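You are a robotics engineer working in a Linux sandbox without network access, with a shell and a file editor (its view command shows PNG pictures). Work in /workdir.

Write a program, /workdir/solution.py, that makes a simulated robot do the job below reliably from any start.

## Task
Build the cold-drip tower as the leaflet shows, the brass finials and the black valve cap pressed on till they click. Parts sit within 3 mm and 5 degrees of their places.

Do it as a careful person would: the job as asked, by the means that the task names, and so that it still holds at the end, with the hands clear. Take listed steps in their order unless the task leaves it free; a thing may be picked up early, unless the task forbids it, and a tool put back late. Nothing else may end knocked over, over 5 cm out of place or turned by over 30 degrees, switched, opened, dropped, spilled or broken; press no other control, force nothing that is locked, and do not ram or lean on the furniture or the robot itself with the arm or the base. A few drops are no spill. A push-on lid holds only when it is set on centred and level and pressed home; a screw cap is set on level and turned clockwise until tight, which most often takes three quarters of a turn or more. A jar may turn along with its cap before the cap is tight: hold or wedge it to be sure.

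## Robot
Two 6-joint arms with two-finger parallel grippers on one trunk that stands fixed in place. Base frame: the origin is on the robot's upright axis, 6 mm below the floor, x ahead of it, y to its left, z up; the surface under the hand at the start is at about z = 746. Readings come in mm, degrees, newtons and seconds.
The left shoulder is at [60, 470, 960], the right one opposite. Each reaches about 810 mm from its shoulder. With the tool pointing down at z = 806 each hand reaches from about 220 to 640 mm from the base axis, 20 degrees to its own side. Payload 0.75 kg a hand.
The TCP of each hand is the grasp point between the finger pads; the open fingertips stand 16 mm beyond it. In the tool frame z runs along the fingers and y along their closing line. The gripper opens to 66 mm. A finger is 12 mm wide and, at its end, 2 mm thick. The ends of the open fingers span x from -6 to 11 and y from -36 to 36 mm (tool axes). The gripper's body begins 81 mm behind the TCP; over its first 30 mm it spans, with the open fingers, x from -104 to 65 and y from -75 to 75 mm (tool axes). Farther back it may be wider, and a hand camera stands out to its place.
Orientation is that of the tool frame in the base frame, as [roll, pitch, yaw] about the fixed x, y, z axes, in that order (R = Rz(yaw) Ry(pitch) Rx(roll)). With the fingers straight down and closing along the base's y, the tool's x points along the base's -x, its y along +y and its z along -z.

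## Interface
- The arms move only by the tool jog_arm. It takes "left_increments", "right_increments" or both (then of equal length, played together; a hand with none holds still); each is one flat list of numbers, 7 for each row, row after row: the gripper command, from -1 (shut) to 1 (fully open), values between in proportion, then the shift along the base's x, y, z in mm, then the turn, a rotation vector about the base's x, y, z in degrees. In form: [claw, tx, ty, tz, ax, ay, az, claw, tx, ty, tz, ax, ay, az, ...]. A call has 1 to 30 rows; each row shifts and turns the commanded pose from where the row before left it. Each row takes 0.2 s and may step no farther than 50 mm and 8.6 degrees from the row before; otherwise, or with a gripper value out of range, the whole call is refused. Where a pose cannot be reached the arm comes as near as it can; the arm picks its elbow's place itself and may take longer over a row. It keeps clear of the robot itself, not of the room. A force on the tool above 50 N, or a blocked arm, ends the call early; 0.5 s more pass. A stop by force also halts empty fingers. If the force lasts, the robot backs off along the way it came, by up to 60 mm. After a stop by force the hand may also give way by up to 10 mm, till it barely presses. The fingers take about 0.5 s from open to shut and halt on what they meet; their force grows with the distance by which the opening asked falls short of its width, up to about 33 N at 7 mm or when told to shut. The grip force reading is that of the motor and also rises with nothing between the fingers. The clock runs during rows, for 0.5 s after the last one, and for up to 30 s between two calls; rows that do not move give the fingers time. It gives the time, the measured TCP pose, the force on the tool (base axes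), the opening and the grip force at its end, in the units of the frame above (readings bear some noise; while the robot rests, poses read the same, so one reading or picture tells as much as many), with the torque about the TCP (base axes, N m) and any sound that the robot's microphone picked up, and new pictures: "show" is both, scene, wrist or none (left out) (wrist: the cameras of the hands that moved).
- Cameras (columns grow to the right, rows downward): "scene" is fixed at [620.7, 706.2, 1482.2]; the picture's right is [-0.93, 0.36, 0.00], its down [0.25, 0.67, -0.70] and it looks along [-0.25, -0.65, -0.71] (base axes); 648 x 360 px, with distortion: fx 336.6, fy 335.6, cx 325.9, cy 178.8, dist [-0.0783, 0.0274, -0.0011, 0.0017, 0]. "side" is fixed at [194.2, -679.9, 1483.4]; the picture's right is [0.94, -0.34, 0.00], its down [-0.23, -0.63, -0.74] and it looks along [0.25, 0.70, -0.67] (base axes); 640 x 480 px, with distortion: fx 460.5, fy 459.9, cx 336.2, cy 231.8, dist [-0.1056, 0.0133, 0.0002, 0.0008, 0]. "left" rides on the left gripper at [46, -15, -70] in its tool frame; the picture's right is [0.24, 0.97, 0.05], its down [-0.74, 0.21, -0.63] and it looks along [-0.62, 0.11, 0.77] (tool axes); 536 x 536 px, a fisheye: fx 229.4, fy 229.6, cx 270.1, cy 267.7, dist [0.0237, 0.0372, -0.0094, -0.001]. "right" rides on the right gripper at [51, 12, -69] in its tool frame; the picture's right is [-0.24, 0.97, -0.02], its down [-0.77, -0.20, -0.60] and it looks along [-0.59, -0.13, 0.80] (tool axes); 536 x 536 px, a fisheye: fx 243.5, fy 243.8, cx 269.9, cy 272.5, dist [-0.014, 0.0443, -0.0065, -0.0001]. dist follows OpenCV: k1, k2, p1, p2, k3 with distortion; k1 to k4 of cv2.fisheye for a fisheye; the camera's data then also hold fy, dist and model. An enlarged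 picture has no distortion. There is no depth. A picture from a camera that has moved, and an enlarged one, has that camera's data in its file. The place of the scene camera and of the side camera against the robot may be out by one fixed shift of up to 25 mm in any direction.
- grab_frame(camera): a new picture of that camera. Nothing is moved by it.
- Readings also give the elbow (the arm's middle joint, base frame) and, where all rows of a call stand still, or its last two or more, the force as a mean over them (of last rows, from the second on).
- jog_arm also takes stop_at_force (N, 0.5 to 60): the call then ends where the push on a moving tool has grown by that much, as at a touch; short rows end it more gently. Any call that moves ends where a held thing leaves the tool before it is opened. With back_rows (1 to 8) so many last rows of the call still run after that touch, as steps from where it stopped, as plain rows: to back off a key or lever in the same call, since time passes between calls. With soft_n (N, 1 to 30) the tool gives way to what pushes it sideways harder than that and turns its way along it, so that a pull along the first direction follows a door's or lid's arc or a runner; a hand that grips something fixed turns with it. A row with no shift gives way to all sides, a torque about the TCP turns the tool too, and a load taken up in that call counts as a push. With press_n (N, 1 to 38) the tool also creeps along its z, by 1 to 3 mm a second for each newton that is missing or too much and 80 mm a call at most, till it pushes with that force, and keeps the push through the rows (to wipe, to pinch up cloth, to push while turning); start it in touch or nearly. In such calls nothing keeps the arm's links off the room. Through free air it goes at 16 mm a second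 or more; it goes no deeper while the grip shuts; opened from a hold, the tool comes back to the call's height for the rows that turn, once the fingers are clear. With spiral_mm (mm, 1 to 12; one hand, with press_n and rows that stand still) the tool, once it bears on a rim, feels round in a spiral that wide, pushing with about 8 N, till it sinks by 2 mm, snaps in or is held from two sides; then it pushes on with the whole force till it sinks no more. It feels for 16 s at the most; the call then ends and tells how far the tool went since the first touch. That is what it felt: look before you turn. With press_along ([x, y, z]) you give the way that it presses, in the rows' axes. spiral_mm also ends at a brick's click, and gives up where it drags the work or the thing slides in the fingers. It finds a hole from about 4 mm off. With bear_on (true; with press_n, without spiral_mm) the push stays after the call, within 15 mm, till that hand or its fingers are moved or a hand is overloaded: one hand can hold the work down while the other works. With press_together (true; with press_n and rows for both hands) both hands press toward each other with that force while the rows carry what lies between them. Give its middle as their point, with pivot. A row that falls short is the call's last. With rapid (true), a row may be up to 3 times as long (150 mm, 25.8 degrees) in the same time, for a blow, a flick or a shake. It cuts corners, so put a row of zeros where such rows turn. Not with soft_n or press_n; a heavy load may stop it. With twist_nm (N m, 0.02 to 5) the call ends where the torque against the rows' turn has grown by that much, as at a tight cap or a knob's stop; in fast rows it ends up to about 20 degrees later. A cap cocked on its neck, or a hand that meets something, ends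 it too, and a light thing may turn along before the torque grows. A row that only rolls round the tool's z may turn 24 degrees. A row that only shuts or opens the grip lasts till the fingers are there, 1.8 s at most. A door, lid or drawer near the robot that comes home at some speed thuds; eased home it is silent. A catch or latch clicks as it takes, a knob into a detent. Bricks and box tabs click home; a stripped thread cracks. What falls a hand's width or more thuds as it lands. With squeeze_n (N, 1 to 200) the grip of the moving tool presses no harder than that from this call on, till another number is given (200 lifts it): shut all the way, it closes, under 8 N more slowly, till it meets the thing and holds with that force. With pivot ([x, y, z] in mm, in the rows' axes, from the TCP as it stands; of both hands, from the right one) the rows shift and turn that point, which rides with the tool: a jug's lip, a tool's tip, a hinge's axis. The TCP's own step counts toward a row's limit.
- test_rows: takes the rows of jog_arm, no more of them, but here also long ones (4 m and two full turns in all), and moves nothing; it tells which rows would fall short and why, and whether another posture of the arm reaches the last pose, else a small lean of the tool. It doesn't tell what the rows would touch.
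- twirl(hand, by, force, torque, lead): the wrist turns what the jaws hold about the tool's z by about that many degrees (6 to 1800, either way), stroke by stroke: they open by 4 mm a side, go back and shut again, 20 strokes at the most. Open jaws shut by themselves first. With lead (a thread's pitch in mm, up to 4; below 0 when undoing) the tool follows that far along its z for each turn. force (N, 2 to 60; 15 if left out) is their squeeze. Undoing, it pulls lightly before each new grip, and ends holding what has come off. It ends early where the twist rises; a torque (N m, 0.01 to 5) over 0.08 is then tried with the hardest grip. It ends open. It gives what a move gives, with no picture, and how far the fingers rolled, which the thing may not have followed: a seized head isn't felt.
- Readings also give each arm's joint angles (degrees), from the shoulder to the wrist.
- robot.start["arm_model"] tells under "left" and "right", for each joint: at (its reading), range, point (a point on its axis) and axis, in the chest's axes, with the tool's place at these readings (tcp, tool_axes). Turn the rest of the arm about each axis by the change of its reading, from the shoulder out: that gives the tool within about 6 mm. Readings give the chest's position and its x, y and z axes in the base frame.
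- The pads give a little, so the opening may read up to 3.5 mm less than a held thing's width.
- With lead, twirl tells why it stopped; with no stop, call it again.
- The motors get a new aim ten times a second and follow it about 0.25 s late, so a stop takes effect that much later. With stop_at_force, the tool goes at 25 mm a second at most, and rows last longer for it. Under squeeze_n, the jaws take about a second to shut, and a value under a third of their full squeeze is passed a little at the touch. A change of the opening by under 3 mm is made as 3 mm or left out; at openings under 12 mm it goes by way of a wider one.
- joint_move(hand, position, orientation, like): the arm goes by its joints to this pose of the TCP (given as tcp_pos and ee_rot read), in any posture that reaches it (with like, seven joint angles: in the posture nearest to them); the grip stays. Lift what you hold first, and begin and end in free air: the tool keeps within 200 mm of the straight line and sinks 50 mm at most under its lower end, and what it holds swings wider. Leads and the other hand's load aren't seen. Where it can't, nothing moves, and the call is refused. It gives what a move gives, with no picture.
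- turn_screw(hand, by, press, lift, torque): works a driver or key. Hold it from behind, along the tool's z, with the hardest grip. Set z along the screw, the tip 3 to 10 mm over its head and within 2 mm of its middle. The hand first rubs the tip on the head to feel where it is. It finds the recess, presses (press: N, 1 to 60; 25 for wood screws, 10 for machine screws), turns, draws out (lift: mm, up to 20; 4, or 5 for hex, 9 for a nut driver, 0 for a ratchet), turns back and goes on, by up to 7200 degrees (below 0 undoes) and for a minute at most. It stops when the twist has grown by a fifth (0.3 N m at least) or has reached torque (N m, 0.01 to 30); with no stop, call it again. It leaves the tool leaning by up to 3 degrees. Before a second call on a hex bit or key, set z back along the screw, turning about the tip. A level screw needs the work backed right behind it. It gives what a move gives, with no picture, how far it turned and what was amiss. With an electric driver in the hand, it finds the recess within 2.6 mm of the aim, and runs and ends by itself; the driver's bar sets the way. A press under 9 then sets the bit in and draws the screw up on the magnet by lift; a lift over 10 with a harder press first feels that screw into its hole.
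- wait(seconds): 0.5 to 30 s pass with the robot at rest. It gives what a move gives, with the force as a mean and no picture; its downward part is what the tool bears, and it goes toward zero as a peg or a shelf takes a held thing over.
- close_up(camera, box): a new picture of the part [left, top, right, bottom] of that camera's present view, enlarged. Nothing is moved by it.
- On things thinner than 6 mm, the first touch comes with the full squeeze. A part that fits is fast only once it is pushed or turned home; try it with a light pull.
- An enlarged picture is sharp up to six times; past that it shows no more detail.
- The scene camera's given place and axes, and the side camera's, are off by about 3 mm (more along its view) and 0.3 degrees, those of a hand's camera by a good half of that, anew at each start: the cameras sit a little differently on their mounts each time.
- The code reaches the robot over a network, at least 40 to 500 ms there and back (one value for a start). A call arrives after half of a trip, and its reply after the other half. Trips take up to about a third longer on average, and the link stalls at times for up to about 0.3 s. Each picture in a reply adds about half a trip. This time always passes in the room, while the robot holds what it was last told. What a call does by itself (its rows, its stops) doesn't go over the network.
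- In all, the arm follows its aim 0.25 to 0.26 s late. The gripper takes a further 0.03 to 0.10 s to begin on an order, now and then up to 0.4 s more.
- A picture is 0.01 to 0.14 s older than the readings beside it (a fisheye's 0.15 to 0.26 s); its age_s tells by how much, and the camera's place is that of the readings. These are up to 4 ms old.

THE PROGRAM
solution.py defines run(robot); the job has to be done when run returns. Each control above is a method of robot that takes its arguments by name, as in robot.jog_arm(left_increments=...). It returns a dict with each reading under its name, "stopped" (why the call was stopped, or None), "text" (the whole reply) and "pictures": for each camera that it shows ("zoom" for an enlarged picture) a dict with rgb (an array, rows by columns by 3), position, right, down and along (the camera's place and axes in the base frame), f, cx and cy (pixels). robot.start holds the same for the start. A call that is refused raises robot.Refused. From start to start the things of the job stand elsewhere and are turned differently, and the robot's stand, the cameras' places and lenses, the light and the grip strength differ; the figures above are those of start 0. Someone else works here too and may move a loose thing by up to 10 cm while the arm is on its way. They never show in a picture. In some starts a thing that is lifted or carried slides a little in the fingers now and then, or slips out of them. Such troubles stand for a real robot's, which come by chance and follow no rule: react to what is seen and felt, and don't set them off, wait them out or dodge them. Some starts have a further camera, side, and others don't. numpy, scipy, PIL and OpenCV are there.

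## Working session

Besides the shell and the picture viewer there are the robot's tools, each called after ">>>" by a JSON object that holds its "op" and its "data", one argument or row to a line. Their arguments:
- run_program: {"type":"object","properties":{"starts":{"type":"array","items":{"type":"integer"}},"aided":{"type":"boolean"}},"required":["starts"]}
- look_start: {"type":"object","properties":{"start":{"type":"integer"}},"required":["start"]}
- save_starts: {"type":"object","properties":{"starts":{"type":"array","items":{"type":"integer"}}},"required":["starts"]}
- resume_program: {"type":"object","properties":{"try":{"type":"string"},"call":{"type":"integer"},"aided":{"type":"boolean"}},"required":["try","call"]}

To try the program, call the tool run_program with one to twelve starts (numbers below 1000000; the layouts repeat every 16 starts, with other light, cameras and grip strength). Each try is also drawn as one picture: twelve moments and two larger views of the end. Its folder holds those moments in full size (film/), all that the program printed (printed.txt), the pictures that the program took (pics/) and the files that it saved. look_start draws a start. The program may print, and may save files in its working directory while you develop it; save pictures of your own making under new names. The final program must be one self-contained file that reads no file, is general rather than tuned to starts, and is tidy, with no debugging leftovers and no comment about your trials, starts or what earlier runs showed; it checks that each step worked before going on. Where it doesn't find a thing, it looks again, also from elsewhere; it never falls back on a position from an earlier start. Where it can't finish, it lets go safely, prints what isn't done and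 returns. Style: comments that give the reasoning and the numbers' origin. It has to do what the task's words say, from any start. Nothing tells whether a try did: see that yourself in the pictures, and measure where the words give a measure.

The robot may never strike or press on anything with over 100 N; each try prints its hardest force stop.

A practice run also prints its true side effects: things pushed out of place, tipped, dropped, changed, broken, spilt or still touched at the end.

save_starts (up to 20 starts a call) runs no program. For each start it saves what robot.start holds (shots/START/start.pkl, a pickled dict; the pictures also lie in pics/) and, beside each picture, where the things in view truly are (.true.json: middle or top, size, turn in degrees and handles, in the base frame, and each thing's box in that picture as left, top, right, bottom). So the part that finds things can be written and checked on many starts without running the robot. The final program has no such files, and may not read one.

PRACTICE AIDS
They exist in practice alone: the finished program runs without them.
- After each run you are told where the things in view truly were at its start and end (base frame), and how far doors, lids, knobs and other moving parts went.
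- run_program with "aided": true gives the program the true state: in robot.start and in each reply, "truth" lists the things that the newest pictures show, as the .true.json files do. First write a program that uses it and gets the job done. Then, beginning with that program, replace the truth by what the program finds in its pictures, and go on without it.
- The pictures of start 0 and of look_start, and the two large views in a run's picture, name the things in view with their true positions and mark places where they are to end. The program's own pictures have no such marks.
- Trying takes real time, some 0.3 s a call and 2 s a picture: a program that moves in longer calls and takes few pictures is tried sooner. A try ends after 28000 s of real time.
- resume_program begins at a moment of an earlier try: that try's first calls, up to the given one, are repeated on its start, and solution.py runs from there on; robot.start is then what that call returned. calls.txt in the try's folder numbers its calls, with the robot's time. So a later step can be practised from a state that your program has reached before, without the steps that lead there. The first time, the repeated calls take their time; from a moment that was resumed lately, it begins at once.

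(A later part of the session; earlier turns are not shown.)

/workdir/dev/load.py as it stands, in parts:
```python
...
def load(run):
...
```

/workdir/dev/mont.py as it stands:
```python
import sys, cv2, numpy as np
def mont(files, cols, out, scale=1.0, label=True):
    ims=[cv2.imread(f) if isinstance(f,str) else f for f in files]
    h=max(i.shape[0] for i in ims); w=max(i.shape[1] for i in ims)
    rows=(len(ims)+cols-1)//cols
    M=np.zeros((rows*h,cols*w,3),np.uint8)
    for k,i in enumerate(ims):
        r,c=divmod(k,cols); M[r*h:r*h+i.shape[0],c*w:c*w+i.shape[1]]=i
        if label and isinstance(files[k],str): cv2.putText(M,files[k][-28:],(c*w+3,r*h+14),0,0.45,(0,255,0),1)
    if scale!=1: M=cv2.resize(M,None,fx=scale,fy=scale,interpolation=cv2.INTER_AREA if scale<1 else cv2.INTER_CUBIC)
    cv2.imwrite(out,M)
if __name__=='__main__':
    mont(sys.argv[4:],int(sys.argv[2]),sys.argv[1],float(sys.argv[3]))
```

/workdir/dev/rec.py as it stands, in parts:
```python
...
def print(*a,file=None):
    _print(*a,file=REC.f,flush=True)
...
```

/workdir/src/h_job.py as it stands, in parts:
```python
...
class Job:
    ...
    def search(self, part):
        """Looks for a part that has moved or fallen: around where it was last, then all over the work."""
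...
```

```bash
cd /workdir; for s in 0 2 3 10 13 28; do echo "=== $s"; grep -n -E "TROUBLE|stuck|barred|refused|shortfall|found|offers|missing|lost" runs/020_start$s/trace.txt | cut -c1-220 | head -30; done
```

```text
=== 0
1:missing [] scale 0.927
62:  refused 138 it found no way there; nothing moved
63:  refused 141 it found no way there; nothing moved
64:  barred
65:  refused 143 it found no way there; nothing moved
66:  refused 145 it found no way there; nothing moved
73:  refused 162 it found no way there; nothing moved
74:  refused 165 it found no way there; nothing moved
96:TROUBLE dark post stopped (left hand): the held thing left the tool; the commanded pose is now the measured one 197
97:lost at [482.4  77.8 162.9]
98:  offers [(np.float64(0.68), array([584.,   2., 753.]), array([-0.9, -0.5,  0. ])), (np.float64(0.66), array([458., -53., 753.]), array([0.9, 0.3, 0. ])), (np.float64(0.59), array([489., -44., 753.]), array([-0.9, -0.
105:  offers [(np.float64(0.65), array([451., -56., 753.]), array([0.9, 0.3, 0. ])), (np.float64(0.64), array([581.,  -0., 753.]), array([-0.9, -0.5,  0. ])), (np.float64(0.61), array([475., -56., 753.]), array([0.9, 0.5
112:  found [470.6 -59.5 754.7] [ 0.9  0.4 -0. ]
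113:TROUBLE dark post no hand can take it and put it in 224
114:  offers [(np.float64(0.76), array([486.,  57., 753.]), array([-0.2, -1. ,  0. ])), (np.float64(0.68), array([ 534., -234.,  755.]), array([-1. ,  0.1,  0. ])), (np.float64(0.68), array([460., -70., 753.]), array([0.
121:  found [487.8  55.7 750.2] [-0.3 -1.   0.1]
123:  route shortfall 0.64 [39. 50.]
130:  refused 257 it found no way there; nothing moved
131:  refused 260 it found no way there; nothing moved
132:  barred
133:  refused 263 it found no way there; nothing moved
243:TROUBLE pale post stopped (left hand): the held thing left the tool; the commanded pose is now the measured one 433
244:lost at [465.1 134.5 175.8]
245:  offers [(np.float64(1.0), array([657.,  69., 754.]), array([-0.7, -0.7,  0. ])), (np.float64(0.86), array([578.,  -8., 754.]), array([0.7, 0.7, 0. ])), (np.float64(0.74), array([596.,   3., 754.]), array([0.6, 0.8,
251:  found [656.4  70.2 752.4] [-0.7 -0.8 -0. ]
252:TROUBLE pale post no hand can take it and put it in 447
253:  offers [(np.float64(1.33), array([651.,  72., 754.]), array([-0.6, -0.8,  0. ])), (np.float64(1.13), array([586., -13., 754.]), array([0.6, 0.8, 0. ])), (np.float64(1.01), array([595.,   5., 754.]), array([0.6, 0.8
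257:  found [653.9  72.6 753.5] [-0.6 -0.8 -0. ]
258:TROUBLE pale post no hand can take it and put it in 456
259:  offers [(np.float64(1.33), array([652.,  72., 754.]), array([-0.6, -0.8,  0. ])), (np.float64(1.14), array([582., -11., 754.]), array([0.6, 0.8, 0. ])), (np.float64(1.04), array([596.,   5., 754.]), array([0.6, 0.8
=== 2
1:missing [] scale 1.070
126:TROUBLE cylinder no hand can take it and put it in 235
127:  offers [(np.float64(0.41), array([ 584., -104.,  827.]), array([ 0.,  0., -1.]))]
128:  offers [(np.float64(0.44), array([ 576., -104.,  752.]), array([0., 0., 1.])), (np.float64(-0.04), array([ 390., -258.,  752.]), array([0., 0., 1.]))]
129:  offers [(np.float64(0.38), array([207.,   2., 772.]), array([ 1. ,  0. , -0.1])), (np.float64(0.38), array([277., -53., 789.]), array([ 1. ,  0.1, -0.1])), (np.float64(0.34), array([203., -61., 772.]), array([ 1. ,
130:  offers [(np.float64(0.47), array([276., 436., 772.]), array([ 1. ,  0. , -0.1])), (np.float64(0.44), array([525., 261., 789.]), array([ 0.8,  0.5, -0.1])), (np.float64(0.44), array([571., 228., 789.]), array([-0.2,
131:TROUBLE cylinder it is nowhere to be seen 263
=== 3
1:missing [] scale 1.010
92:stuck dark post [ 2.6 -1.9 -0.4]
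153:TROUBLE sieve it is not where it was 273
154:  offers [(np.float64(1.42), array([478., 122., 757.]), array([0., 0., 1.])), (np.float64(0.68), array([670.,  94., 741.]), array([0., 0., 1.])), (np.float64(0.67), array([466., 115., 780.]), array([ 0.8,  0.5, -0.3]
156:  found [479.1 122.3 758.3] [-0.  0.  1.]
288:  route shortfall 0.18 [50. 30.]
295:  route shortfall 0.21 [35. 31.]
351:  route shortfall 0.24 [50. 31.]
358:  route shortfall 0.26 [39. 31.]
563:TROUBLE cap it does not show at its place 915
564:  route shortfall 0.31 [37. 37.]
565:  offers [(np.float64(0.36), array([383.,  58., 754.]), array([ 0.6, -0.8,  0. ])), (np.float64(0.36), array([177., -27., 754.]), array([0.5, 0.8, 0. ])), (np.float64(0.28), array([401.,  51., 754.]), array([-1. , -0
566:  route shortfall 0.31 [36. 37.]
567:  route shortfall 0.32 [38. 35.]
568:  offers [(np.float64(0.39), array([177., -27., 754.]), array([0.5, 0.8, 0. ])), (np.float64(0.37), array([384.,  58., 754.]), array([ 0.6, -0.8,  0. ])), (np.float64(0.3), array([402.,  51., 754.]), array([-1. , -0.
569:  offers []
570:  route shortfall 0.20 [35. 50.]
571:  offers [(np.float64(0.26), array([ 227., -306.,  770.]), array([0.2, 1. , 0. ]))]
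572:TROUBLE cap it is nowhere to be seen 948
=== 10
1:missing [] scale 1.073
8:TROUBLE base stopped in row 4 (left hand): the held thing left the tool; the commanded pose is now the measured one 51
9:  offers []
10:  offers []
11:  offers []
12:  offers []
13:TROUBLE base it is nowhere to be seen 66
=== 13
1:missing [] scale 0.926
59:  refused 131 it found no way there; nothing moved
60:  refused 134 it found no way there; nothing moved
61:  barred
62:  refused 136 it found no way there; nothing moved
63:  refused 137 it found no way there; nothing moved
70:  refused 154 it found no way there; nothing moved
71:  refused 155 it found no way there; nothing moved
134:TROUBLE cylinder it is not where it was 255
135:  offers [(np.float64(0.99), array([ 380., -248.,  750.]), array([0., 0., 1.])), (np.float64(0.66), array([ 382., -248.,  814.]), array([ 0.,  0., -1.])), (np.float64(0.49), array([ 344., -234.,  782.]), array([ 0.9,
138:  found [ 381.2 -247.8  749. ] [-0.  0.  1.]
267:stuck pale post [ 2.6 -3.3  0.4]
511:stuck tank [ 0.3  0.4 -2. ]
604:TROUBLE cap it does not show at its place 985
605:  route shortfall 0.32 [50. 50.]
606:  route shortfall 0.11 [50. 36.]
607:  route shortfall 0.11 [35. 50.]
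608:  offers [(np.float64(0.24), array([ 248., -104.,  762.]), array([ 1. , -0.3,  0. ])), (np.float64(0.22), array([447., -46., 747.]), array([-1. , -0.2,  0. ])), (np.float64(0.2), array([ 395., -140.,  762.]), array([
609:  route shortfall 0.39 [50. 49.]
610:  route shortfall 0.12 [50. 35.]
611:  route shortfall 0.12 [35. 50.]
612:  offers [(np.float64(0.26), array([ 248., -101.,  762.]), array([ 1. , -0.3,  0. ])), (np.float64(0.22), array([ 266., -107.,  747.]), array([-0.9,  0.5,  0. ])), (np.float64(0.22), array([446., -43., 747.]), array(
613:  offers [(np.float64(0.47), array([ 192., -138.,  747.]), array([-0.9, -0.5,  0. ])), (np.float64(0.43), array([ 183., -123.,  747.]), array([-0.9, -0.5,  0. ])), (np.float64(0.41), array([ 178., -148.,  747.]), arr
614:  offers [(np.float64(0.21), array([444., 304., 762.]), array([-0.1, -1. ,  0. ]))]
615:TROUBLE cap it is nowhere to be seen 1032
=== 28
1:missing [] scale 0.998
107:  refused 211 it found no way there; nothing moved
108:  refused 214 it found no way there; nothing moved
109:  barred
116:  route shortfall 0.24 [16. 33.]
160:TROUBLE sieve the fingers did not get it 294
161:  offers [(np.float64(1.35), array([590., 118., 754.]), array([0., 0., 1.])), (np.float64(0.65), array([710., 120., 738.]), array([0., 0., 1.])), (np.float64(0.63), array([695.,  40., 761.]), array([ 0.9, -0.2, -0.3]
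163:  found [590.1 117.3 754.4] [0. 0. 1.]
170:TROUBLE sieve the fingers did not get it 315
171:  offers [(np.float64(1.32), array([590., 118., 754.]), array([0., 0., 1.])), (np.float64(0.65), array([710., 120., 738.]), array([0., 0., 1.])), (np.float64(0.63), array([694.,  40., 761.]), array([ 0.9, -0.2, -0.3]
173:  found [590.3 117.4 754.8] [0. 0. 1.]
180:TROUBLE sieve the fingers did not get it 336
181:  offers [(np.float64(1.38), array([590., 118., 754.]), array([0., 0., 1.])), (np.float64(0.66), array([710., 120., 738.]), array([0., 0., 1.])), (np.float64(0.64), array([693.,  41., 761.]), array([ 0.9, -0.2, -0.3]
183:  found [590.4 118.1 755.4] [0. 0. 1.]
190:TROUBLE sieve the fingers did not get it 357
191:  offers [(np.float64(1.37), array([590., 118., 754.]), array([0., 0., 1.])), (np.float64(0.67), array([710., 120., 738.]), array([0., 0., 1.])), (np.float64(0.67), array([694.,  41., 761.]), array([ 0.9, -0.2, -0.3]
193:  found [590.6 118.1 755.2] [0. 0. 1.]
247:  route shortfall 0.11 [34. 28.]
272:  route shortfall 0.14 [20. 28.]
328:stuck shelf [ -1.7   3.5 -17.5]
344:  route shortfall 0.62 [50.  8.]
351:  route shortfall 0.66 [ 7. 31.]
413:  route shortfall 0.17 [25. 31.]
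473:  route shortfall 0.27 [50. 13.]
481:  route shortfall 0.46 [16. 31.]
565:  refused 946 it found no way there; nothing moved
600:stuck lid [  0.6   0.4 -33.4]
613:stuck lid [  0.7  -0.1 -33. ]
631:TROUBLE lid it sits off its place 1032
632:  route shortfall 0.29 [43. 32.]
```

View /workdir/runs/020_start3/film.png

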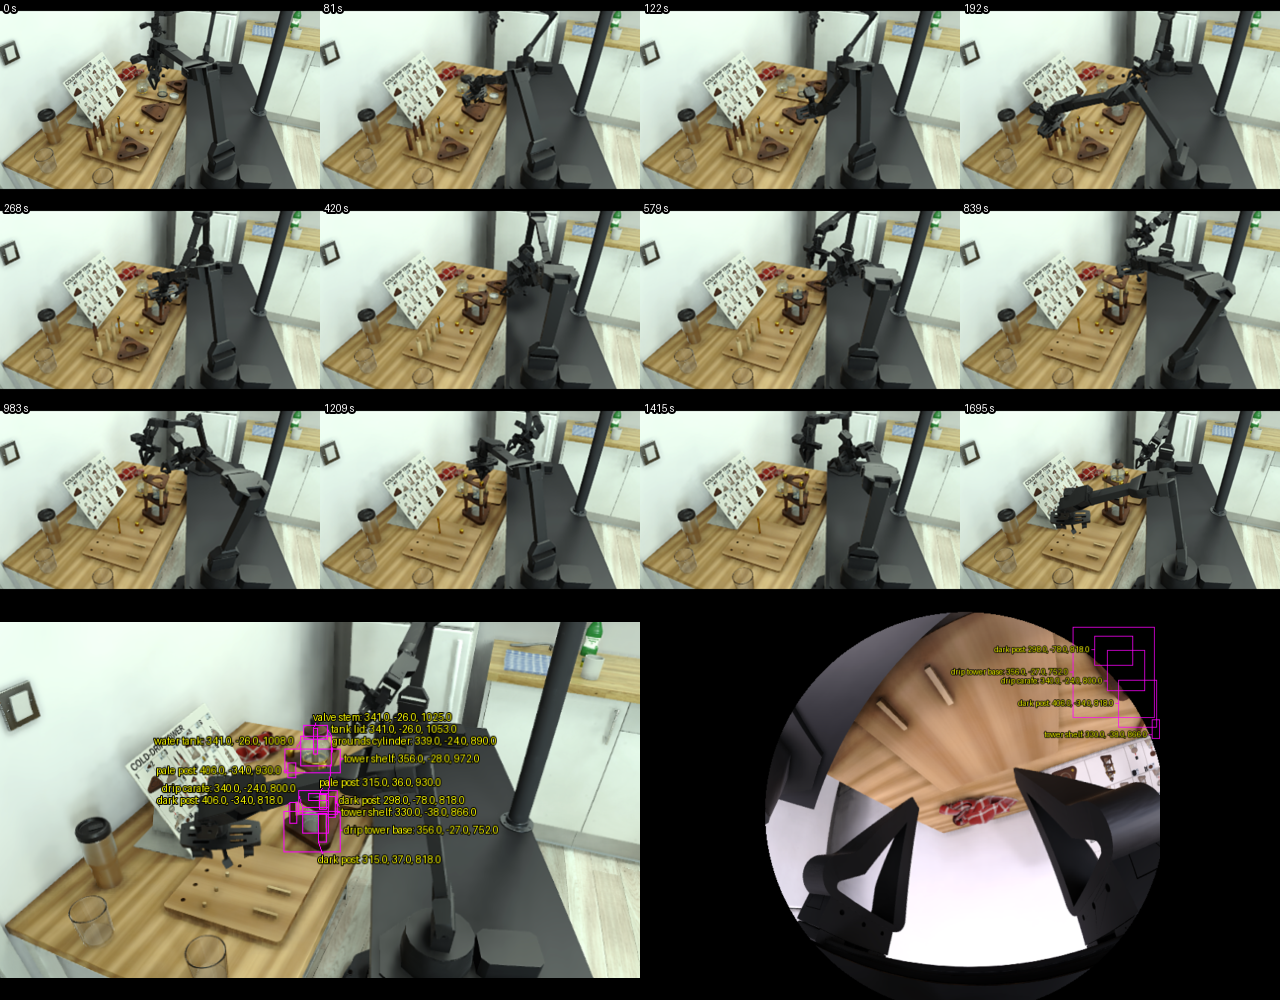

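```bash
cd /workdir && awk '/== step 13/,/== step 14/' runs/020_start3/trace.txt | cut -c1-160; awk '/== step 19/,/TROUBLE/' runs/020_start3/trace.txt | cut -c1-160
```

```text
== step 13 call 478
finial left lean 30 cost 2.6
  route shortfall 0.18 [50. 30.]
   #484 l fini q81 s100 u0 d1.4
   others ['stem 264 q76 s82']
   #488 l fini q81 s100 u0 d0.2
  at grasp [ 0.2 -1.2  0.7]
  opening 20.1 of 21.2
   #494 l fini q78 s68 u0 d0.9
  route shortfall 0.21 [35. 31.]
   #499 l shel q81 s19 u1 d0.8, pale q89 s13 u2 d0.2, fini q81 s68 u0 d0.4
   #500 r shel q88 s19 u1 d0.7, pale q82 s13 u1 d0.3, fini q82 s53 u5 d1.0
  miss [-0.6  0.5 28.4] tilt [0.9 0. ]
   #502 l shel q86 s15 u0 d0.2, pale q0 s11 u0 d0.0!, fini q81 s67 u0 d0.3
   #503 r shel q85 s18 u1 d0.2, pale q69 s13 u0 d0.1, fini q76 s50 u4 d0.4
  near [-0.7  0.5 -1.5]
  down 7 [-1. -0.  1.] [ 3.4 -4.8  0.2]
  down 4 [-1.  -0.5 -0.3] [ 4.4 -6.8  0.2]
  down 0 [ 0.2 -1.7  1.7] [ 0.3 -1.8  3.8]
  in [ 0.5 -1.3  1.7] [-0.5  0.3  3. ]
   #513 l shel q0 s7 u0 d0.0!, pale q0 s0 u0 d0.0!, fini q81 s100 u0 d2.1
   #514 r shel q87 s19 u0 d0.6, pale q0 s5 u0 d0.0!, fini q72 s100 u2 d0.6
  left at [ 1.3 -0.2  1.7 -0.2 -0.2  0. ]
   #517 r fini q85 s100 u0 d0.4
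  press r 0 [ 0.6 -0.5  1. ] [4.6 4.9 2.7] 0
  press r 4 [ 0.6 -0.2  0.7] [-0.9 -0.9  7.3] 0
  press r 8 [0.6 0.  0.3] [-0.4 -2.  15.1] 0
  press r 12 [ 0.5 -0.4 -0.7] [-0.3 -0.7 17.9] 0
  press r 16 [ 0.  -0.4 -0.8] [ 2.4  0.8 21.5] 0
  press r 20 [-0.2  0.1 -1.1] [ 1.5 -0.6 25. ] 0
  press r 24 [-0.3  0.  -1.2] [ 1.5  0.1 30.3] 0
  press r 28 [-0.8 -1.  -1. ] [-1.8 -2.3 30.4] 0
  press r 32 [-0.2  0.4 -1. ] [-1.  -4.5 32.9] 0
  press r 36 [-0.3  0.2 -1.1] [-3.2 -5.  38.7] 0
   #536 l shel q88 s21 u0 d0.8, pale q0 s0 u0 d0.0!, fini q81 s100 u0 d1.6
   #537 r shel q91 s9 u1 d0.9!, pale q0 s0 u0 d0.0!, fini q82 s100 u1 d1.0
  left at [0.4 0.2 0.5 0.3 0.1 0. ]
   #540 r fini q85 s100 u1 d0.3
  press r 0 [-0.1  0.2  1.1] [4.  5.5 5.2] 0
  press r 4 [-0.1 -0.   0.8] [-1.8 -2.8 12.5] 0
  press r 8 [-0.1  0.4  0.7] [-1.  -1.2 15.3] 0
  press r 12 [0.  0.3 0.7] [ 1.5  0.1 17.7] 0
  press r 16 [1.2 2.2 0.8] [ 2.3  1.6 25.8] 0
  press r 20 [0.8 1.5 0.5] [-0.8  0.8 30.6] 0
  press r 24 [0.5 1.  0.3] [ 0.4 -0.7 34.1] 0
  press r 28 [1.  1.7 0.7] [ 1.9  0.2 34.9] 0
  press r 32 [0.1 0.6 0.5] [-0.8 -2.7 38.6] 0
   #558 l shel q88 s21 u0 d0.6, pale q0 s0 u0 d0.0!, fini q82 s100 u0 d0.2
   #559 r shel q93 s8 u1 d0.6!, pale q0 s0 u0 d0.0!, fini q82 s100 u0 d0.3
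  left at [0.5 0.1 0.6 0.4 0.  0. ]
   #561 r fini q85 s100 u0 d0.3
  press r 0 [0.2 1.1 1.1] [4.  5.6 4.6] 0
  press r 4 [-0.3 -0.1  0.8] [-2.6 -2.9 10.9] 0
  press r 8 [0.8 1.9 0.9] [-2.5 -3.  12.7] 0
  press r 12 [0.2 1.1 1.1] [ 3.4  3.5 13.3] 0
  press r 16 [-0.   0.6  1. ] [-1.5 -3.2 21.1] 0
  press r 20 [1.1 2.2 0.6] [-2.1 -2.  25.9] 0
  press r 24 [0.4 1.6 0.6] [ 0.1  0.6 34.9] 0
  press r 28 [0.4 1.5 0.6] [ 1.4  0.9 37.5] 0
  press r 32 [0.4 1.3 0.6] [ 0.1 -1.1 41.6] 0
   #579 l shel q88 s21 u0 d0.2, pale q0 s0 u0 d0.0!, fini q81 s100 u0 d0.7
   #580 r shel q91 s9 u2 d0.9!, pale q0 s0 u0 d0.0!, fini q84 s100 u0 d0.6
  left at [ 0.2 -0.2  0.6  0.3 -0.   0. ]
== step 14 call 580
== step 19 call 884
cap right lean 25 cost 2.9
   #888 r cap q82 s100 u0 d1.5
   others []
   #892 r cap q82 s100 u11 d1.1
  at grasp [1.7 1.  0.5]
  opening 22.9 of 24.4
   #898 r cap q83 s63 u1 d1.5
   #901 r shel q84 s8 u0 d0.7!, stem q81 s25 u0 d0.5, cap q85 s58 u0 d1.7
   #902 l shel q0 s0 u0 d0.0!, stem q76 s22 u0 d0.2, cap q94 s65 u4 d0.6
  miss [ 0.2  0.9 28.1] tilt [ 0.1 -1.5]
   #904 r shel q0 s1 u0 d0.0!, stem q74 s20 u1 d0.5, cap q80 s60 u0 d0.2
   #905 l shel q0 s1 u0 d0.0!, stem q76 s22 u2 d0.5, cap q89 s61 u2 d0.2
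  near [ 0.2 -0.2  2.4]
  down 5 [-0.5 -0.5 -0.3] [4.5 5.7 2.4]
  down 0 [ 0.  -0.4  0.2] [3.3 6.  1.4]
  in [-0.5 -1.2 -1. ] [-2.2 -3.2 -0.9]
   #914 l shel q0 s2 u0 d0.0!, stem q0 s13 u0 d0.0!, cap q81 s100 u0 d1.0
   #915 r shel q0 s1 u0 d0.0!, stem q0 s1 u0 d0.0!, cap q71 s100 u1 d0.5
TROUBLE cap it does not show at its place 915
```

```bash
cd /workdir && for s in 3 13 28; do echo "== $s"; awk '/== step/{st=$3} /left at/{print st,$0} /press/{l=$0} /left at/{if(l){print "   ",l; l=""}}' runs/020_start$s/trace.txt | cut -c1-100; done
```

```text
== 3
1   left at [ 0.   0.4  0.3 -0.2 -0.3  0. ]
2   left at [ 0.7 -0.3 -0.2  0.1 -0.   0. ]
3   left at [0.1 0.3 0.2 0.2 0.  0. ]
4   left at [ 0.2 -0.4 -0.  -0.1  0.1  0. ]
5   left at [ 0.5 -0.1  0.2  0.  -0.   0.1]
6   left at [ 0.3  0.1  0.4  0.  -0.2  0. ]
7   left at [-0.7  0.3  0.2  0.  -0.2  0. ]
8   left at [0.2 0.2 0.4 0.2 0.  0. ]
9   left at [ 1.  -0.3 -0.9  0.   0.   0. ]
10   left at [-0.3 -0.5 -0.2  0.1  0.   0. ]
11   left at [-0.4 -1.   0.2 -0.   0.1  0. ]
12   left at [ 0.4 -0.2  0.3  0.1  0.1  0.3]
13   left at [ 1.3 -0.2  1.7 -0.2 -0.2  0. ]
13   left at [0.4 0.2 0.5 0.3 0.1 0. ]
      press r 36 [-0.3  0.2 -1.1] [-3.2 -5.  38.7] 0
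13   left at [0.5 0.1 0.6 0.4 0.  0. ]
      press r 32 [0.1 0.6 0.5] [-0.8 -2.7 38.6] 0
13   left at [ 0.2 -0.2  0.6  0.3 -0.   0. ]
      press r 32 [0.4 1.3 0.6] [ 0.1 -1.1 41.6] 0
14   left at [ 0.1 -0.3  1.7 -0.4 -0.1  0. ]
14   left at [-0.4 -0.3  0.2 -0.1 -0.1  0. ]
      press l 40 [-0.7 -0.3 -0.6] [-2.4  7.4 41. ] 0
14   left at [-0.1 -0.2  0.1 -0.3 -0.2  0. ]
      press l 36 [ 0.3 -0.2  0.9] [-1.5  5.8 38.3] 0
14   left at [-0.  -0.   0.1 -0.4  0.   0. ]
      press l 32 [0.3 0.2 0.9] [-1.5  5.4 39.8] 0
15   left at [-0.3 -1.   2.1 -0.4 -0.   0. ]
15   left at [-0.3 -0.7  0.4 -0.   0.4  0. ]
      press r 36 [ 0.2  0.9 -1.1] [-0.7 -0.8 40.5] 0
15   left at [-0.2 -0.8  0.5 -0.1  0.5  0. ]
      press r 40 [-1.7 -0.5  0.2] [-2.4 -4.  46.4] 0
15   left at [-0.1 -0.6  0.7  0.1  0.5  0. ]
      press r 36 [-0.1  0.9 -0. ] [-1.7 -3.  40.5] 0
16   left at [ 0.7  0.2  0.5 -0.  -0.2  0. ]
17   left at [ 0.7 -0.1 -1.7  0.  -0.1  0. ]
18   left at [ 0.8 -1.1 -0.3 -0.   0.2  0. ]
== 13
1   left at [ 0.4  0.7  0.   0.1 -0.1  0. ]
2   left at [ 0.5 -0.4 -0.2  0.1 -0.1  0. ]
3   left at [ 0.2 -0.1  0.5  0.1 -0.1  0. ]
4   left at [ 0.4 -0.4  0.2 -0.1 -0.1  0. ]
5   left at [ 0.6 -0.8  0.3  0.1  0.1 -0.2]
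6   left at [ 1.1 -1.7  0.4  0.  -0.1  0. ]
7   left at [ 1.3 -2.1  0.2  0.1 -0.   0. ]
8   left at [ 0.8 -0.8  0.6  0.1 -0.   0. ]
9   left at [ 1.   0.4 -0.1  0.1 -0.1  0. ]
10   left at [-0.3  0.4  0.3  0.1  0.   0. ]
11   left at [ 0.3  0.2  0.5 -0.   0.1  0. ]
12   left at [ 0.1  0.3  0.9  0.2  0.1 -0.3]
13   left at [ 0.2  0.2  2.2 -0.8 -0.4  0. ]
13   left at [ 0.4  0.2  0.9 -0.6 -0.2  0. ]
      press l 40 [0.2 0.4 0.9] [-1.4  1.3 39.6] 0
13   left at [ 0.4 -0.2  1.  -0.6 -0.2  0. ]
      press l 36 [1.2 0.2 1.5] [-0.5  1.6 38.6] 0
13   left at [ 0.2  0.1  1.  -0.5 -0.2  0. ]
      press l 40 [0.9 0.1 1.4] [-4.6  4.8 45.7] 0
14   left at [-0.2 -0.1  2.4 -0.2 -0.2  0. ]
14   left at [-0.2  0.4  0.5  0.2  0.5  0. ]
      press l 40 [ 0.2 -1.2  0. ] [-1.3  0.2 40.2] 0
14   left at [-0.   0.4  0.4  0.1  0.3  0. ]
      press l 40 [ 1.4 -1.4  1.6] [-2.3  3.7 43.2] 0
14   left at [-0.2  0.2  0.5  0.1  0.2  0. ]
      press l 36 [ 1.7 -0.9  1.8] [-0.8  2.3 40.4] 0
15   left at [-0.1 -0.6  2.5 -0.3 -0.   0. ]
15   left at [-0.4 -0.2  0.9  0.3 -0.   0. ]
      press r 32 [ 1.1 -0.6 -1.4] [-1.6 -1.4 41.9] 0
15   left at [-0.3 -0.2  0.9  0.2  0.   0. ]
      press r 36 [ 3.  -0.3 -0.2] [-0.6  1.2 41.4] 0
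15   left at [-0.1 -0.4  1.1  0.4  0.1  0. ]
      press r 40 [ 1.6 -0.  -0.4] [-3.2 -3.  40.3] 0
16   left at [ 1.4 -0.3  0.9 -0.1 -0.1  0. ]
17   left at [ 1.3 -0.1 -1.2  0.1 -0.   0. ]
18   left at [ 1.7 -0.5  0.4  0.1  0.   0. ]
19   left at [ 0.5  0.2 -0.2 -0.4 -0.5  0. ]
== 28
1   left at [-0.6  0.4 -0.1 -0.   0.   0. ]
2   left at [ 0.7  0.3 -0.1  0.   0.1  0. ]
3   left at [ 0.7  0.1  0.1  0.1 -0.   0. ]
4   left at [ 0.3 -0.2  0.1 -0.1  0.1  0. ]
5   left at [ 0.4 -0.1  0.1 -0.1  0.2 -0. ]
6   left at [ 0.1 -0.1  0.3  0.   0.   0. ]
7   left at [-0.1 -0.3  0.1  0.1 -0.   0. ]
8   left at [ 0.6  0.4  0.2 -0.  -0.   0. ]
9   left at [-0.3  0.6  0.3  0.1 -0.   0. ]
10   left at [0.5 0.6 0.6 0.1 0.1 0. ]
11   left at [0.3 0.5 0.4 0.1 0.1 0. ]
12   left at [ 0.1  0.8  0.9  0.1  0.1 -0.2]
13   left at [-0.2  0.6  2.3 -0.2 -0.2  0. ]
13   left at [0.6 0.4 0.8 0.3 0.1 0. ]
      press r 36 [ 0.7 -0.5 -1.7] [-4.4 -3.4 43.2] 0
13   left at [0.2 0.2 0.9 0.4 0.1 0. ]
      press r 32 [1.5 1.  0. ] [-3.8 -3.2 38.6] 0
13   left at [0.4 0.1 0.8 0.3 0.1 0. ]
      press r 32 [ 0.4  0.4 -0.2] [-1.2 -0.1 39. ] 0
14   left at [0.5 0.5 2.5 0.1 0.6 0. ]
14   left at [0.4 0.3 1.2 0.6 0.2 0. ]
      press r 40 [ 0.5 -0.6 -1.4] [-0.1 -0.4 38.3] 0
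14   left at [0.5 0.3 1.2 0.6 0.2 0. ]
      press r 32 [ 2.7  0.6 -0.1] [ 0.3  0.2 38.7] 0
14   left at [0.6 0.3 1.1 0.6 0.  0. ]
      press r 36 [ 1.1 -0.1  0.3] [-0.8 -0.4 39.1] 0
15   left at [-0.8 -0.2  2.2 -0.2 -0.1  0. ]
15   left at [-0.6 -0.2  1.1  0.6 -0.4  0. ]
      press r 36 [ 1.2 -0.1 -1. ] [-2.1 -2.6 38.2] 0
15   left at [-0.2 -0.2  1.   0.5 -0.2  0. ]
      press r 36 [ 0.6  0.6 -0. ] [-2.6 -3.4 42.9] 0
15   left at [ 0.3 -0.2  1.   0.5 -0.1  0. ]
      press r 32 [ 1.3  0.8 -0.1] [-2.6 -4.1 39. ] 0
16   left at [ 0.6  1.1  0.9  0.  -0.2  0. ]
17   left at [ 0.6  0.1 -1.2 -1.9 -1.1  0. ]
18   left at [-1.7  2.6  0.4  0.2 -0.2  0. ]
```

```bash
cd /workdir && cat > /tmp/h.py <<'E'
import pickle,sys,re
for s in (3,13,28,0):
    L=pickle.load(open(f'runs/020_start{s}/log.pkl','rb')); n=0; out=[]
    for e in L[1:]:
        if e[0]=='note': continue
        n+=1; r=e[2]
        if r.get('heard') or re.search('click|heard|thud|sound',r.get('text','')):
            m=re.search(r'.{0,60}(click|heard|thud|sound).{0,80}',r['text'])
            out.append((n,e[0],repr(r.get('heard'))[:60],m and m.group(0)))
    print(s,len(out)); 
    for o in out[:12]: print('  ',o)
E
python3 /tmp/h.py
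```

```text
3 3
   (525, 'jog_arm', "'snap'", 'heard: snap')
   (631, 'jog_arm', "'snap'", 'heard: snap')
   (728, 'jog_arm', "'snap'", 'heard: snap')
13 4
   (555, 'jog_arm', "'snap'", 'heard: snap')
   (655, 'jog_arm', "'snap'", 'heard: snap')
   (762, 'jog_arm', "'snap'", 'heard: snap')
   (975, 'jog_arm', "'snap'", 'heard: snap')
28 3
   (640, 'jog_arm', "'snap'", 'heard: snap')
   (742, 'jog_arm', "'snap'", 'heard: snap')
   (846, 'jog_arm', "'snap'", 'heard: snap')
0 2
   (197, 'joint_move', "'thud'", 'heard: thud')
   (433, 'joint_move', "'thud'", 'heard: thud')
```

```bash
cd /workdir && sh dev/v.sh 020_start3 3 0.8 513 536 514 537 914 915; cat dev/v.sh
```

```text
# v.sh RUN cols scale n1 n2 ... -> out/m.png
r=$1; c=$2; s=$3; shift 3; f=""; for n in "$@"; do f="$f /workdir/runs/$r/v$(printf %04d $n).jpg"; done; python3 /workdir/dev/mont.py /workdir/out/m.png $c $s $f
```

View /workdir/out/m.png

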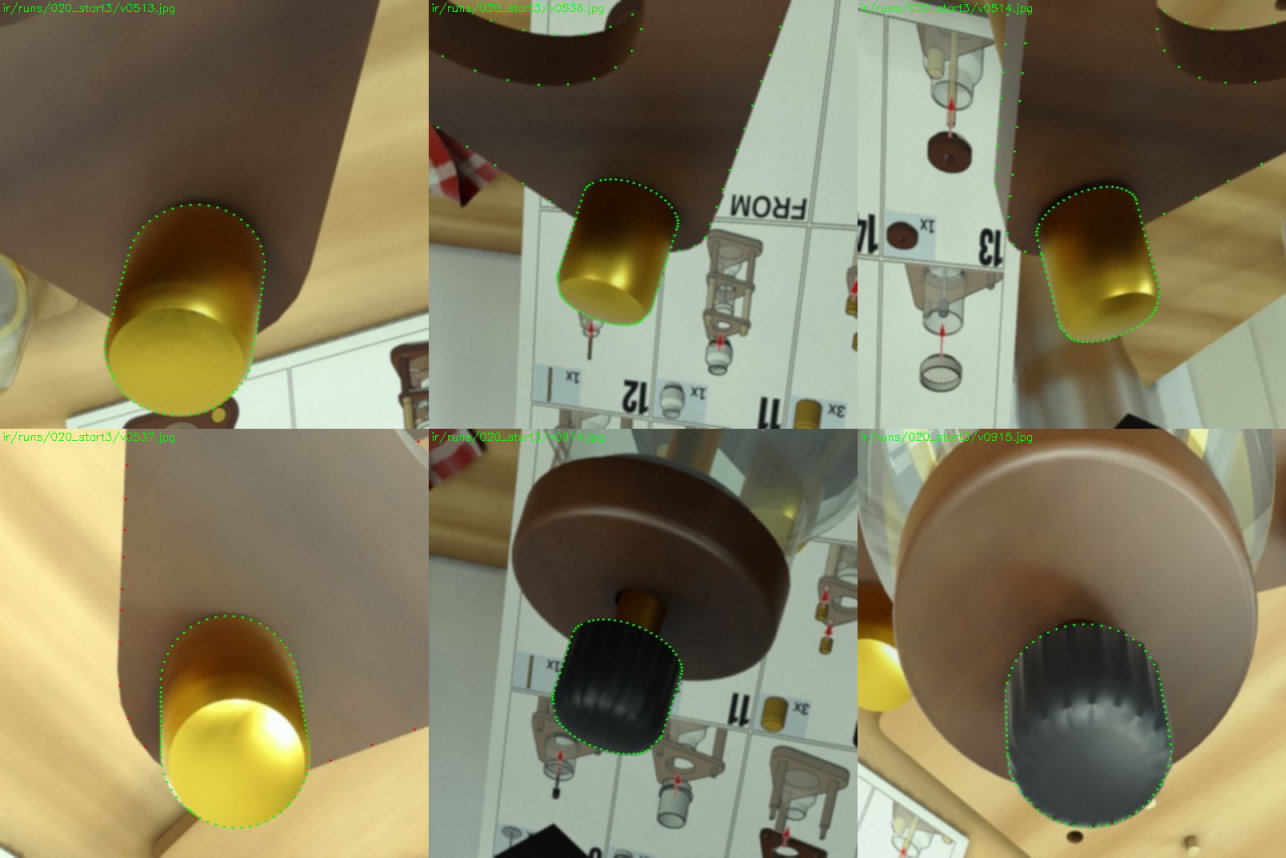

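```bash
cd /workdir; sed -n 150,205p runs/020_start28/trace.txt | cut -c1-150 | grep -v offer; echo; sed -n 575,632p runs/020_start28/trace.txt | cut -c1-150
```

```text
   #282 l shel q70 s50 u0 d0.9, cyli q61 s89 u1 d1.3
   #283 r shel q71 s61 u0 d0.2, cyli q70 s100 u7 d1.3
  left at [ 0.1 -0.1  0.3  0.   0.   0. ]
== step 7 call 283
sieve left lean 35 cost 8.9
   #286 l siev q78 s100 u0 d1.8
   others ['pale 267 q64 s62', 'pale 169 q66 s42', 'pale 222 q65 s56', 'stem 163 q75 s87']
   #290 l siev q80 s100 u2 d0.3
  at grasp [ 9.7 -0.7 21.6]
  opening 0.0 of 12.8
TROUBLE sieve the fingers did not get it 294
  found [590.1 117.3 754.4] [0. 0. 1.]
sieve left lean 35 cost 8.6
   #307 l siev q79 s100 u1 d1.4
   others ['pale 267 q67 s61', 'pale 168 q56 s45', 'pale 222 q66 s59', 'stem 163 q55 s86']
   #311 l siev q80 s100 u5 d0.5
  at grasp [ 5.1 -3.8 21.8]
  opening 0.0 of 12.8
TROUBLE sieve the fingers did not get it 315
  found [590.3 117.4 754.8] [0. 0. 1.]
sieve left lean 35 cost 8.6
   #328 l siev q77 s100 u0 d0.8
   others ['pale 268 q67 s62', 'pale 169 q57 s45', 'pale 223 q61 s59', 'stem 163 q56 s86']
   #332 l siev q80 s100 u0 d0.1
  at grasp [ 4.3 -2.8 21.6]
  opening 0.0 of 12.8
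TROUBLE sieve the fingers did not get it 336
  found [590.4 118.1 755.4] [0. 0. 1.]
sieve left lean 35 cost 8.6
   #349 l siev q79 s100 u0 d0.6
   others ['pale 268 q67 s62', 'pale 169 q60 s46', 'pale 224 q65 s52', 'stem 166 q59 s84']
   #353 l siev q81 s100 u2 d0.3
  at grasp [ 4.8 -1.9 21.9]
  opening 0.0 of 12.8
TROUBLE sieve the fingers did not get it 357
  found [590.6 118.1 755.2] [0. 0. 1.]
sieve left lean 35 cost 8.7
   #370 l siev q77 s100 u0 d0.6
   others ['pale 266 q67 s62', 'pale 167 q65 s44', 'pale 223 q64 s48', 'stem 162 q72 s86']
   #374 l siev q81 s100 u0 d0.2
  at grasp [-0.  -0.3  0.6]
  opening 11.8 of 12.8
   #380 l siev q83 s87 u0 d1.0
   #385 l shel q67 s30 u0 d0.8, cyli q57 s77 u0 d0.1, siev q68 s91 u4 d5.3
   #386 r shel q70 s37 u0 d0.4, cyli q54 s64 u0 d0.1, siev q69 s92 u2 d0.3
  miss [-0.8  0.3 21.2] tilt [ 0.2 -0.7]
   #388 l shel q72 s22 u0 d0.3, cyli q67 s66 u0 d0.1, siev q71 s91 u0 d0.0
   #389 r shel q67 s35 u1 d0.3, cyli q58 s61 u0 d0.0, siev q70 s91 u2 d0.1

  down 0 [ 1.2 -1.   3.2] [ 3.  -4.9  0.2]
  in [ 1.1 -1.2  3.2] [ 2.1 -4.8  2.5]
   #966 l shel q70 s26 u0 d0.1, tank q42 s76 u2 d0.3, stem q61 s75 u4 d2.2
   #967 r shel q72 s28 u0 d0.4, tank q42 s85 u0 d0.9W, stem q76 s72 u7 d1.1
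  left at [ 0.6  0.1 -1.2 -1.9 -1.1  0. ]
== step 18 call 967
lid right lean 25 cost 0.9
   #971 r lid q81 s100 u0 d1.5
   others []
   #974 r lid q80 s100 u2 d0.3
  at grasp [ 1.3 -0.9 -0.7]
  opening 56.4 of 57.8
   #980 r lid q84 s90 u0 d1.0
   #984 r shel q45 s44 u11 d1.5, stem q81 s62 u4 d8.4W, lid q85 s86 u0 d0.3
   #985 l shel q0 s0 u0 d0.0!, stem q55 s47 u12 d1.0, lid q83 s65 u34 d2.1
  miss [-8.7 -5.8 29.6] tilt [ 0.1 -0.6]
   #987 r shel q47 s46 u5 d9.5W, stem q57 s68 u1 d0.2, lid q83 s85 u0 d0.3
   #988 l shel q0 s0 u0 d0.0!, stem q87 s47 u12 d1.3, lid q85 s57 u10 d0.8
  near [-0.2 -0.9  1.5]
  down 33 [-0.5  0.1 -0.2] [4.6 6.1 2.7]
  down 25 [ 0.3 -0.9  1.5] [3.6 4.4 2.3]
  down 17 [-1.1  0.1  0.8] [4.3 4.7 1.7]
  down 8 [1.2 1.1 0. ] [0.3 0.  1.6]
  down 0 [0.1 0.3 5.9] [4.7 4.8 4.4]
  down 0 [0.6 0.4 5.4] [-3.1 -2.7  7.9]
stuck lid [  0.6   0.4 -33.4]
   #997 r shel q65 s31 u0 d0.7, stem q63 s41 u7 d1.6W, lid q86 s73 u0 d0.7
   #998 l shel q44 s12 u6 d1.4, stem q62 s22 u0 d0.1, lid q70 s51 u2 d0.4
  miss [  0.3  -0.2 -32.9] tilt [-0.1 -1.5]
   #1000 r shel q62 s37 u1 d0.6, stem q76 s57 u0 d1.7W, lid q87 s84 u0 d0.3
   #1001 l shel q0 s0 u0 d0.0!, stem q80 s45 u7 d1.0, lid q78 s56 u5 d0.7
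  near [-0.6 -0.4  4.8]
  down 33 [-0.9 -1.  -0.8] [4.7 5.2 2. ]
  down 25 [-0.2 -0.8 -1. ] [-0.2  0.9  1.4]
  down 17 [-0.6 -1.8 -0.5] [4.3 5.1 1. ]
  down 8 [ 0.7 -0.5 -0.1] [ 0.2 -0.3  1. ]
  down 0 [ 0.2 -1.2  6.1] [3.5 3.2 3.7]
  down 0 [ 0.7 -0.1  5.9] [-2.5 -3.3  6.5]
stuck lid [  0.7  -0.1 -33. ]
   #1011 r shel q56 s33 u4 d1.3, stem q62 s43 u0 d1.5W, lid q83 s72 u0 d0.2
   #1012 l shel q0 s3 u0 d0.0!, stem q76 s39 u26 d0.8, lid q73 s53 u2 d1.2
  miss [ -0.   -0.7 -32.4] tilt [-0.3 -0.4]
   #1014 r shel q48 s45 u19 d1.8, stem q76 s54 u11 d1.3W, lid q77 s84 u0 d0.1
   #1015 l shel q0 s3 u0 d0.0!, stem q79 s44 u0 d0.4, lid q79 s60 u13 d0.8
  near [-1.2  0.1  2.6]
  near [ 0.6 -0.2  2.7]
  down 33 [ 0.7 -0.1 -0.3] [4.5 6.2 2.4]
  down 25 [ 0.6 -0.5 -0.6] [4.3 5.6 1.8]
  down 17 [-0.2 -1.1  0.8] [3.5 5.5 1.6]
  down 8 [ 0.  -0.8 -0.8] [4.5 6.  1.5]
  down 0 [-0.1 -1.1  6.1] [3.1 2.9 3.2]
  down 0 [ 0.4 -1.   4.7] [-3.9 -3.4  8.5]
  in [ 0.2 -0.6  4.5] [-3.3 -4.1  5.3]
   #1031 l shel q0 s6 u0 d0.0!, stem q47 s40 u6 d4.0, lid q78 s88 u3 d1.9
   #1032 r shel q50 s31 u7 d3.7W, stem q64 s26 u0 d3.4W, lid q83 s94 u8 d2.7
  left at [-1.7  2.6  0.4  0.2 -0.2  0. ]
TROUBLE lid it sits off its place 1032
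  route shortfall 0.29 [43. 32.]
```

```bash
cd /workdir && sed -n 85,135p runs/020_start0/trace.txt | cut -c1-150 | grep -v offers; sed -n 233,245p runs/020_start0/trace.txt | cut -c1-150; sed -n 186,194p runs/020_start0/calls.txt | cut -c1-250; cat dev/rp.py
```

```text
   #181 l base q58 s35 u0 d0.4, dark q77 s91 u2 d2.3
   #182 r base q70 s39 u2 d0.5, dark q74 s81 u7 d2.1
  left at [ 0.5  0.4  0.   0.1 -0.   0. ]
== step 4 call 182
dark post left lean 25 cost 1.0
   #185 l dark q81 s97 u0 d1.1
   others ['siev 265 q75 s100', 'pale 243 q73 s35', 'pale 242 q0 s6', 'pale 262 q0 s0', 'stem 262 q78 s87']
   #189 l dark q82 s97 u3 d0.8
  at grasp [ 0.1 -0.  -0.8]
  opening 16.0 of 17.6
   #195 l dark q86 s81 u0 d0.7
TROUBLE dark post stopped (left hand): the held thing left the tool; the commanded pose is now the measured one 197
lost at [482.4  77.8 162.9]
   #207 offer 0.68 q 0.24 s 0.70
   #208 offer 0.66 q 0.27 s 0.99
   #209 offer 0.59 q 0.35 s 0.61
   #210 offer 0.59 q 0.34 s 1.00
   #211 offer 0.59 q 0.28 s 1.00
   #212 offer 0.58 q 0.34 s 0.82
   #219 offer 0.65 q 0.34 s 0.80
   #220 offer 0.64 q 0.19 s 1.00
   #221 offer 0.61 q 0.65 s 0.93
   #222 offer 0.61 q 0.32 s 0.89
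   #223 offer 0.59 q 0.29 s 0.78
   #224 offer 0.59 q 0.33 s 0.62
  found [470.6 -59.5 754.7] [ 0.9  0.4 -0. ]
TROUBLE dark post no hand can take it and put it in 224
   #231 offer 0.76 q 0.71 s 1.00
   #232 offer 0.68 q 0.00 s 0.09
   #233 offer 0.68 q 0.66 s 1.00
   #234 offer 0.64 q 0.39 s 0.24
   #235 offer 0.63 q 0.00 s 0.07
   #236 offer 0.62 q 0.39 s 0.90
  found [487.8  55.7 750.2] [-0.3 -1.   0.1]
dark post right lean 71 cost 3.0
  route shortfall 0.64 [39. 50.]
   #245 r dark q75 s100 u0 d1.3
   others ['cyli 190 q61 s89', 'tank 250 q0 s0']
   #249 r dark q72 s100 u1 d0.2
  at grasp [0.9 0.4 1.5]
  opening 16.2 of 17.6
   #255 r dark q81 s83 u1 d1.7
  refused 257 it found no way there; nothing moved
  refused 260 it found no way there; nothing moved
  barred
  refused 263 it found no way there; nothing moved
   #269 r base q63 s35 u0 d0.4, dark q86 s83 u0 d0.5
   #270 l base q67 s40 u3 d2.2, dark q67 s86 u12 d1.6
   #416 r shel q69 s12 u1 d0.5, cyli q80 s36 u9 d0.3, dish q83 s100 u5 d0.7
  left at [-0.2  0.5 -0.   0.1  0.   0. ]
== step 9 call 416
pale post left lean 20 cost 0.8
   #421 l pale q68 s100 u0 d1.5
   others ['pale 240 q51 s100', 'pale 246 q67 s100', 'stem 268 q81 s86']
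   #425 l pale q69 s100 u6 d0.7
  at grasp [0.1 0.3 0.1]
  opening 16.2 of 17.6
   #431 l pale q73 s77 u1 d1.9
TROUBLE pale post stopped (left hand): the held thing left the tool; the commanded pose is now the measured one 433
lost at [465.1 134.5 175.8]
  offers [(np.float64(1.0), array([657.,  69., 754.]), array([-0.7, -0.7,  0. ])), (np.float64(0.86), array([578.,  -8., 754.]), array([0.7, 0.7, 0. ]
186 325.6 s jog_arm
187 327.4 s jog_arm
188 330.9 s jog_arm
189 331.1 s close_up
190 332.9 s joint_move
191 334.7 s joint_move
192 336.2 s jog_arm
193 342.9 s jog_arm
194 344.8 s jog_arm
# job,L = restore(run,step): job state (current src) at stateN.pkl; goto(job,L,n) notes replies up to call n; getview(job,L,n)
exec(open('/workdir/dev/off.py').read())
class _R:
    class Refused(Exception): pass
    def note(s,*a): pass
    look=mark=note
REC=_R()
def restore(run_,step):
    L=[e for e in load(run_) if e[0]!='note']; d=pickle.load(open(f'/workdir/runs/{run_}/state{step}.pkl','rb'))
    r=_R(); r.start=L[0][2]; job=Job(r); K=job.kit
    for a,v in zip(job.arms,d['arms']):
        a.__dict__.update(v); a.note([e[2] for e in L[:d['n']+1] if a.side+'_tcp_pos' in e[2]][-1])
    job.belief.x,job.belief.P=d['x'],d['P']; job.n=d['n']
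    for p,(f,a,h) in zip(K.parts+K.trays,d['parts']): p.found,p.link.anchor,p.holder=f,a,K.base if h else None
    return job,L
def goto(job,L,n):
    for e in L[job.n+1:n+1]:
        for a in job.arms:
            if a.side+'_increments' in e[1] or e[1].get('hand')==a.side and 'time' in e[2]: a.note(e[2])
    job.n=n
def getview(job,L,n):
    goto(job,L,n); a=job.arms[L[n][1]['camera']=='right']; p=list(L[n][2]['pictures'].values())[0]; a.read=camera_pose(p)@inv(a.mount); return View(p,a)
def truth_at(L,n,s):
    return [true_pose(t,s) for t in L[n][2].get('truth',[]) if t['name'] in NAMES]
```

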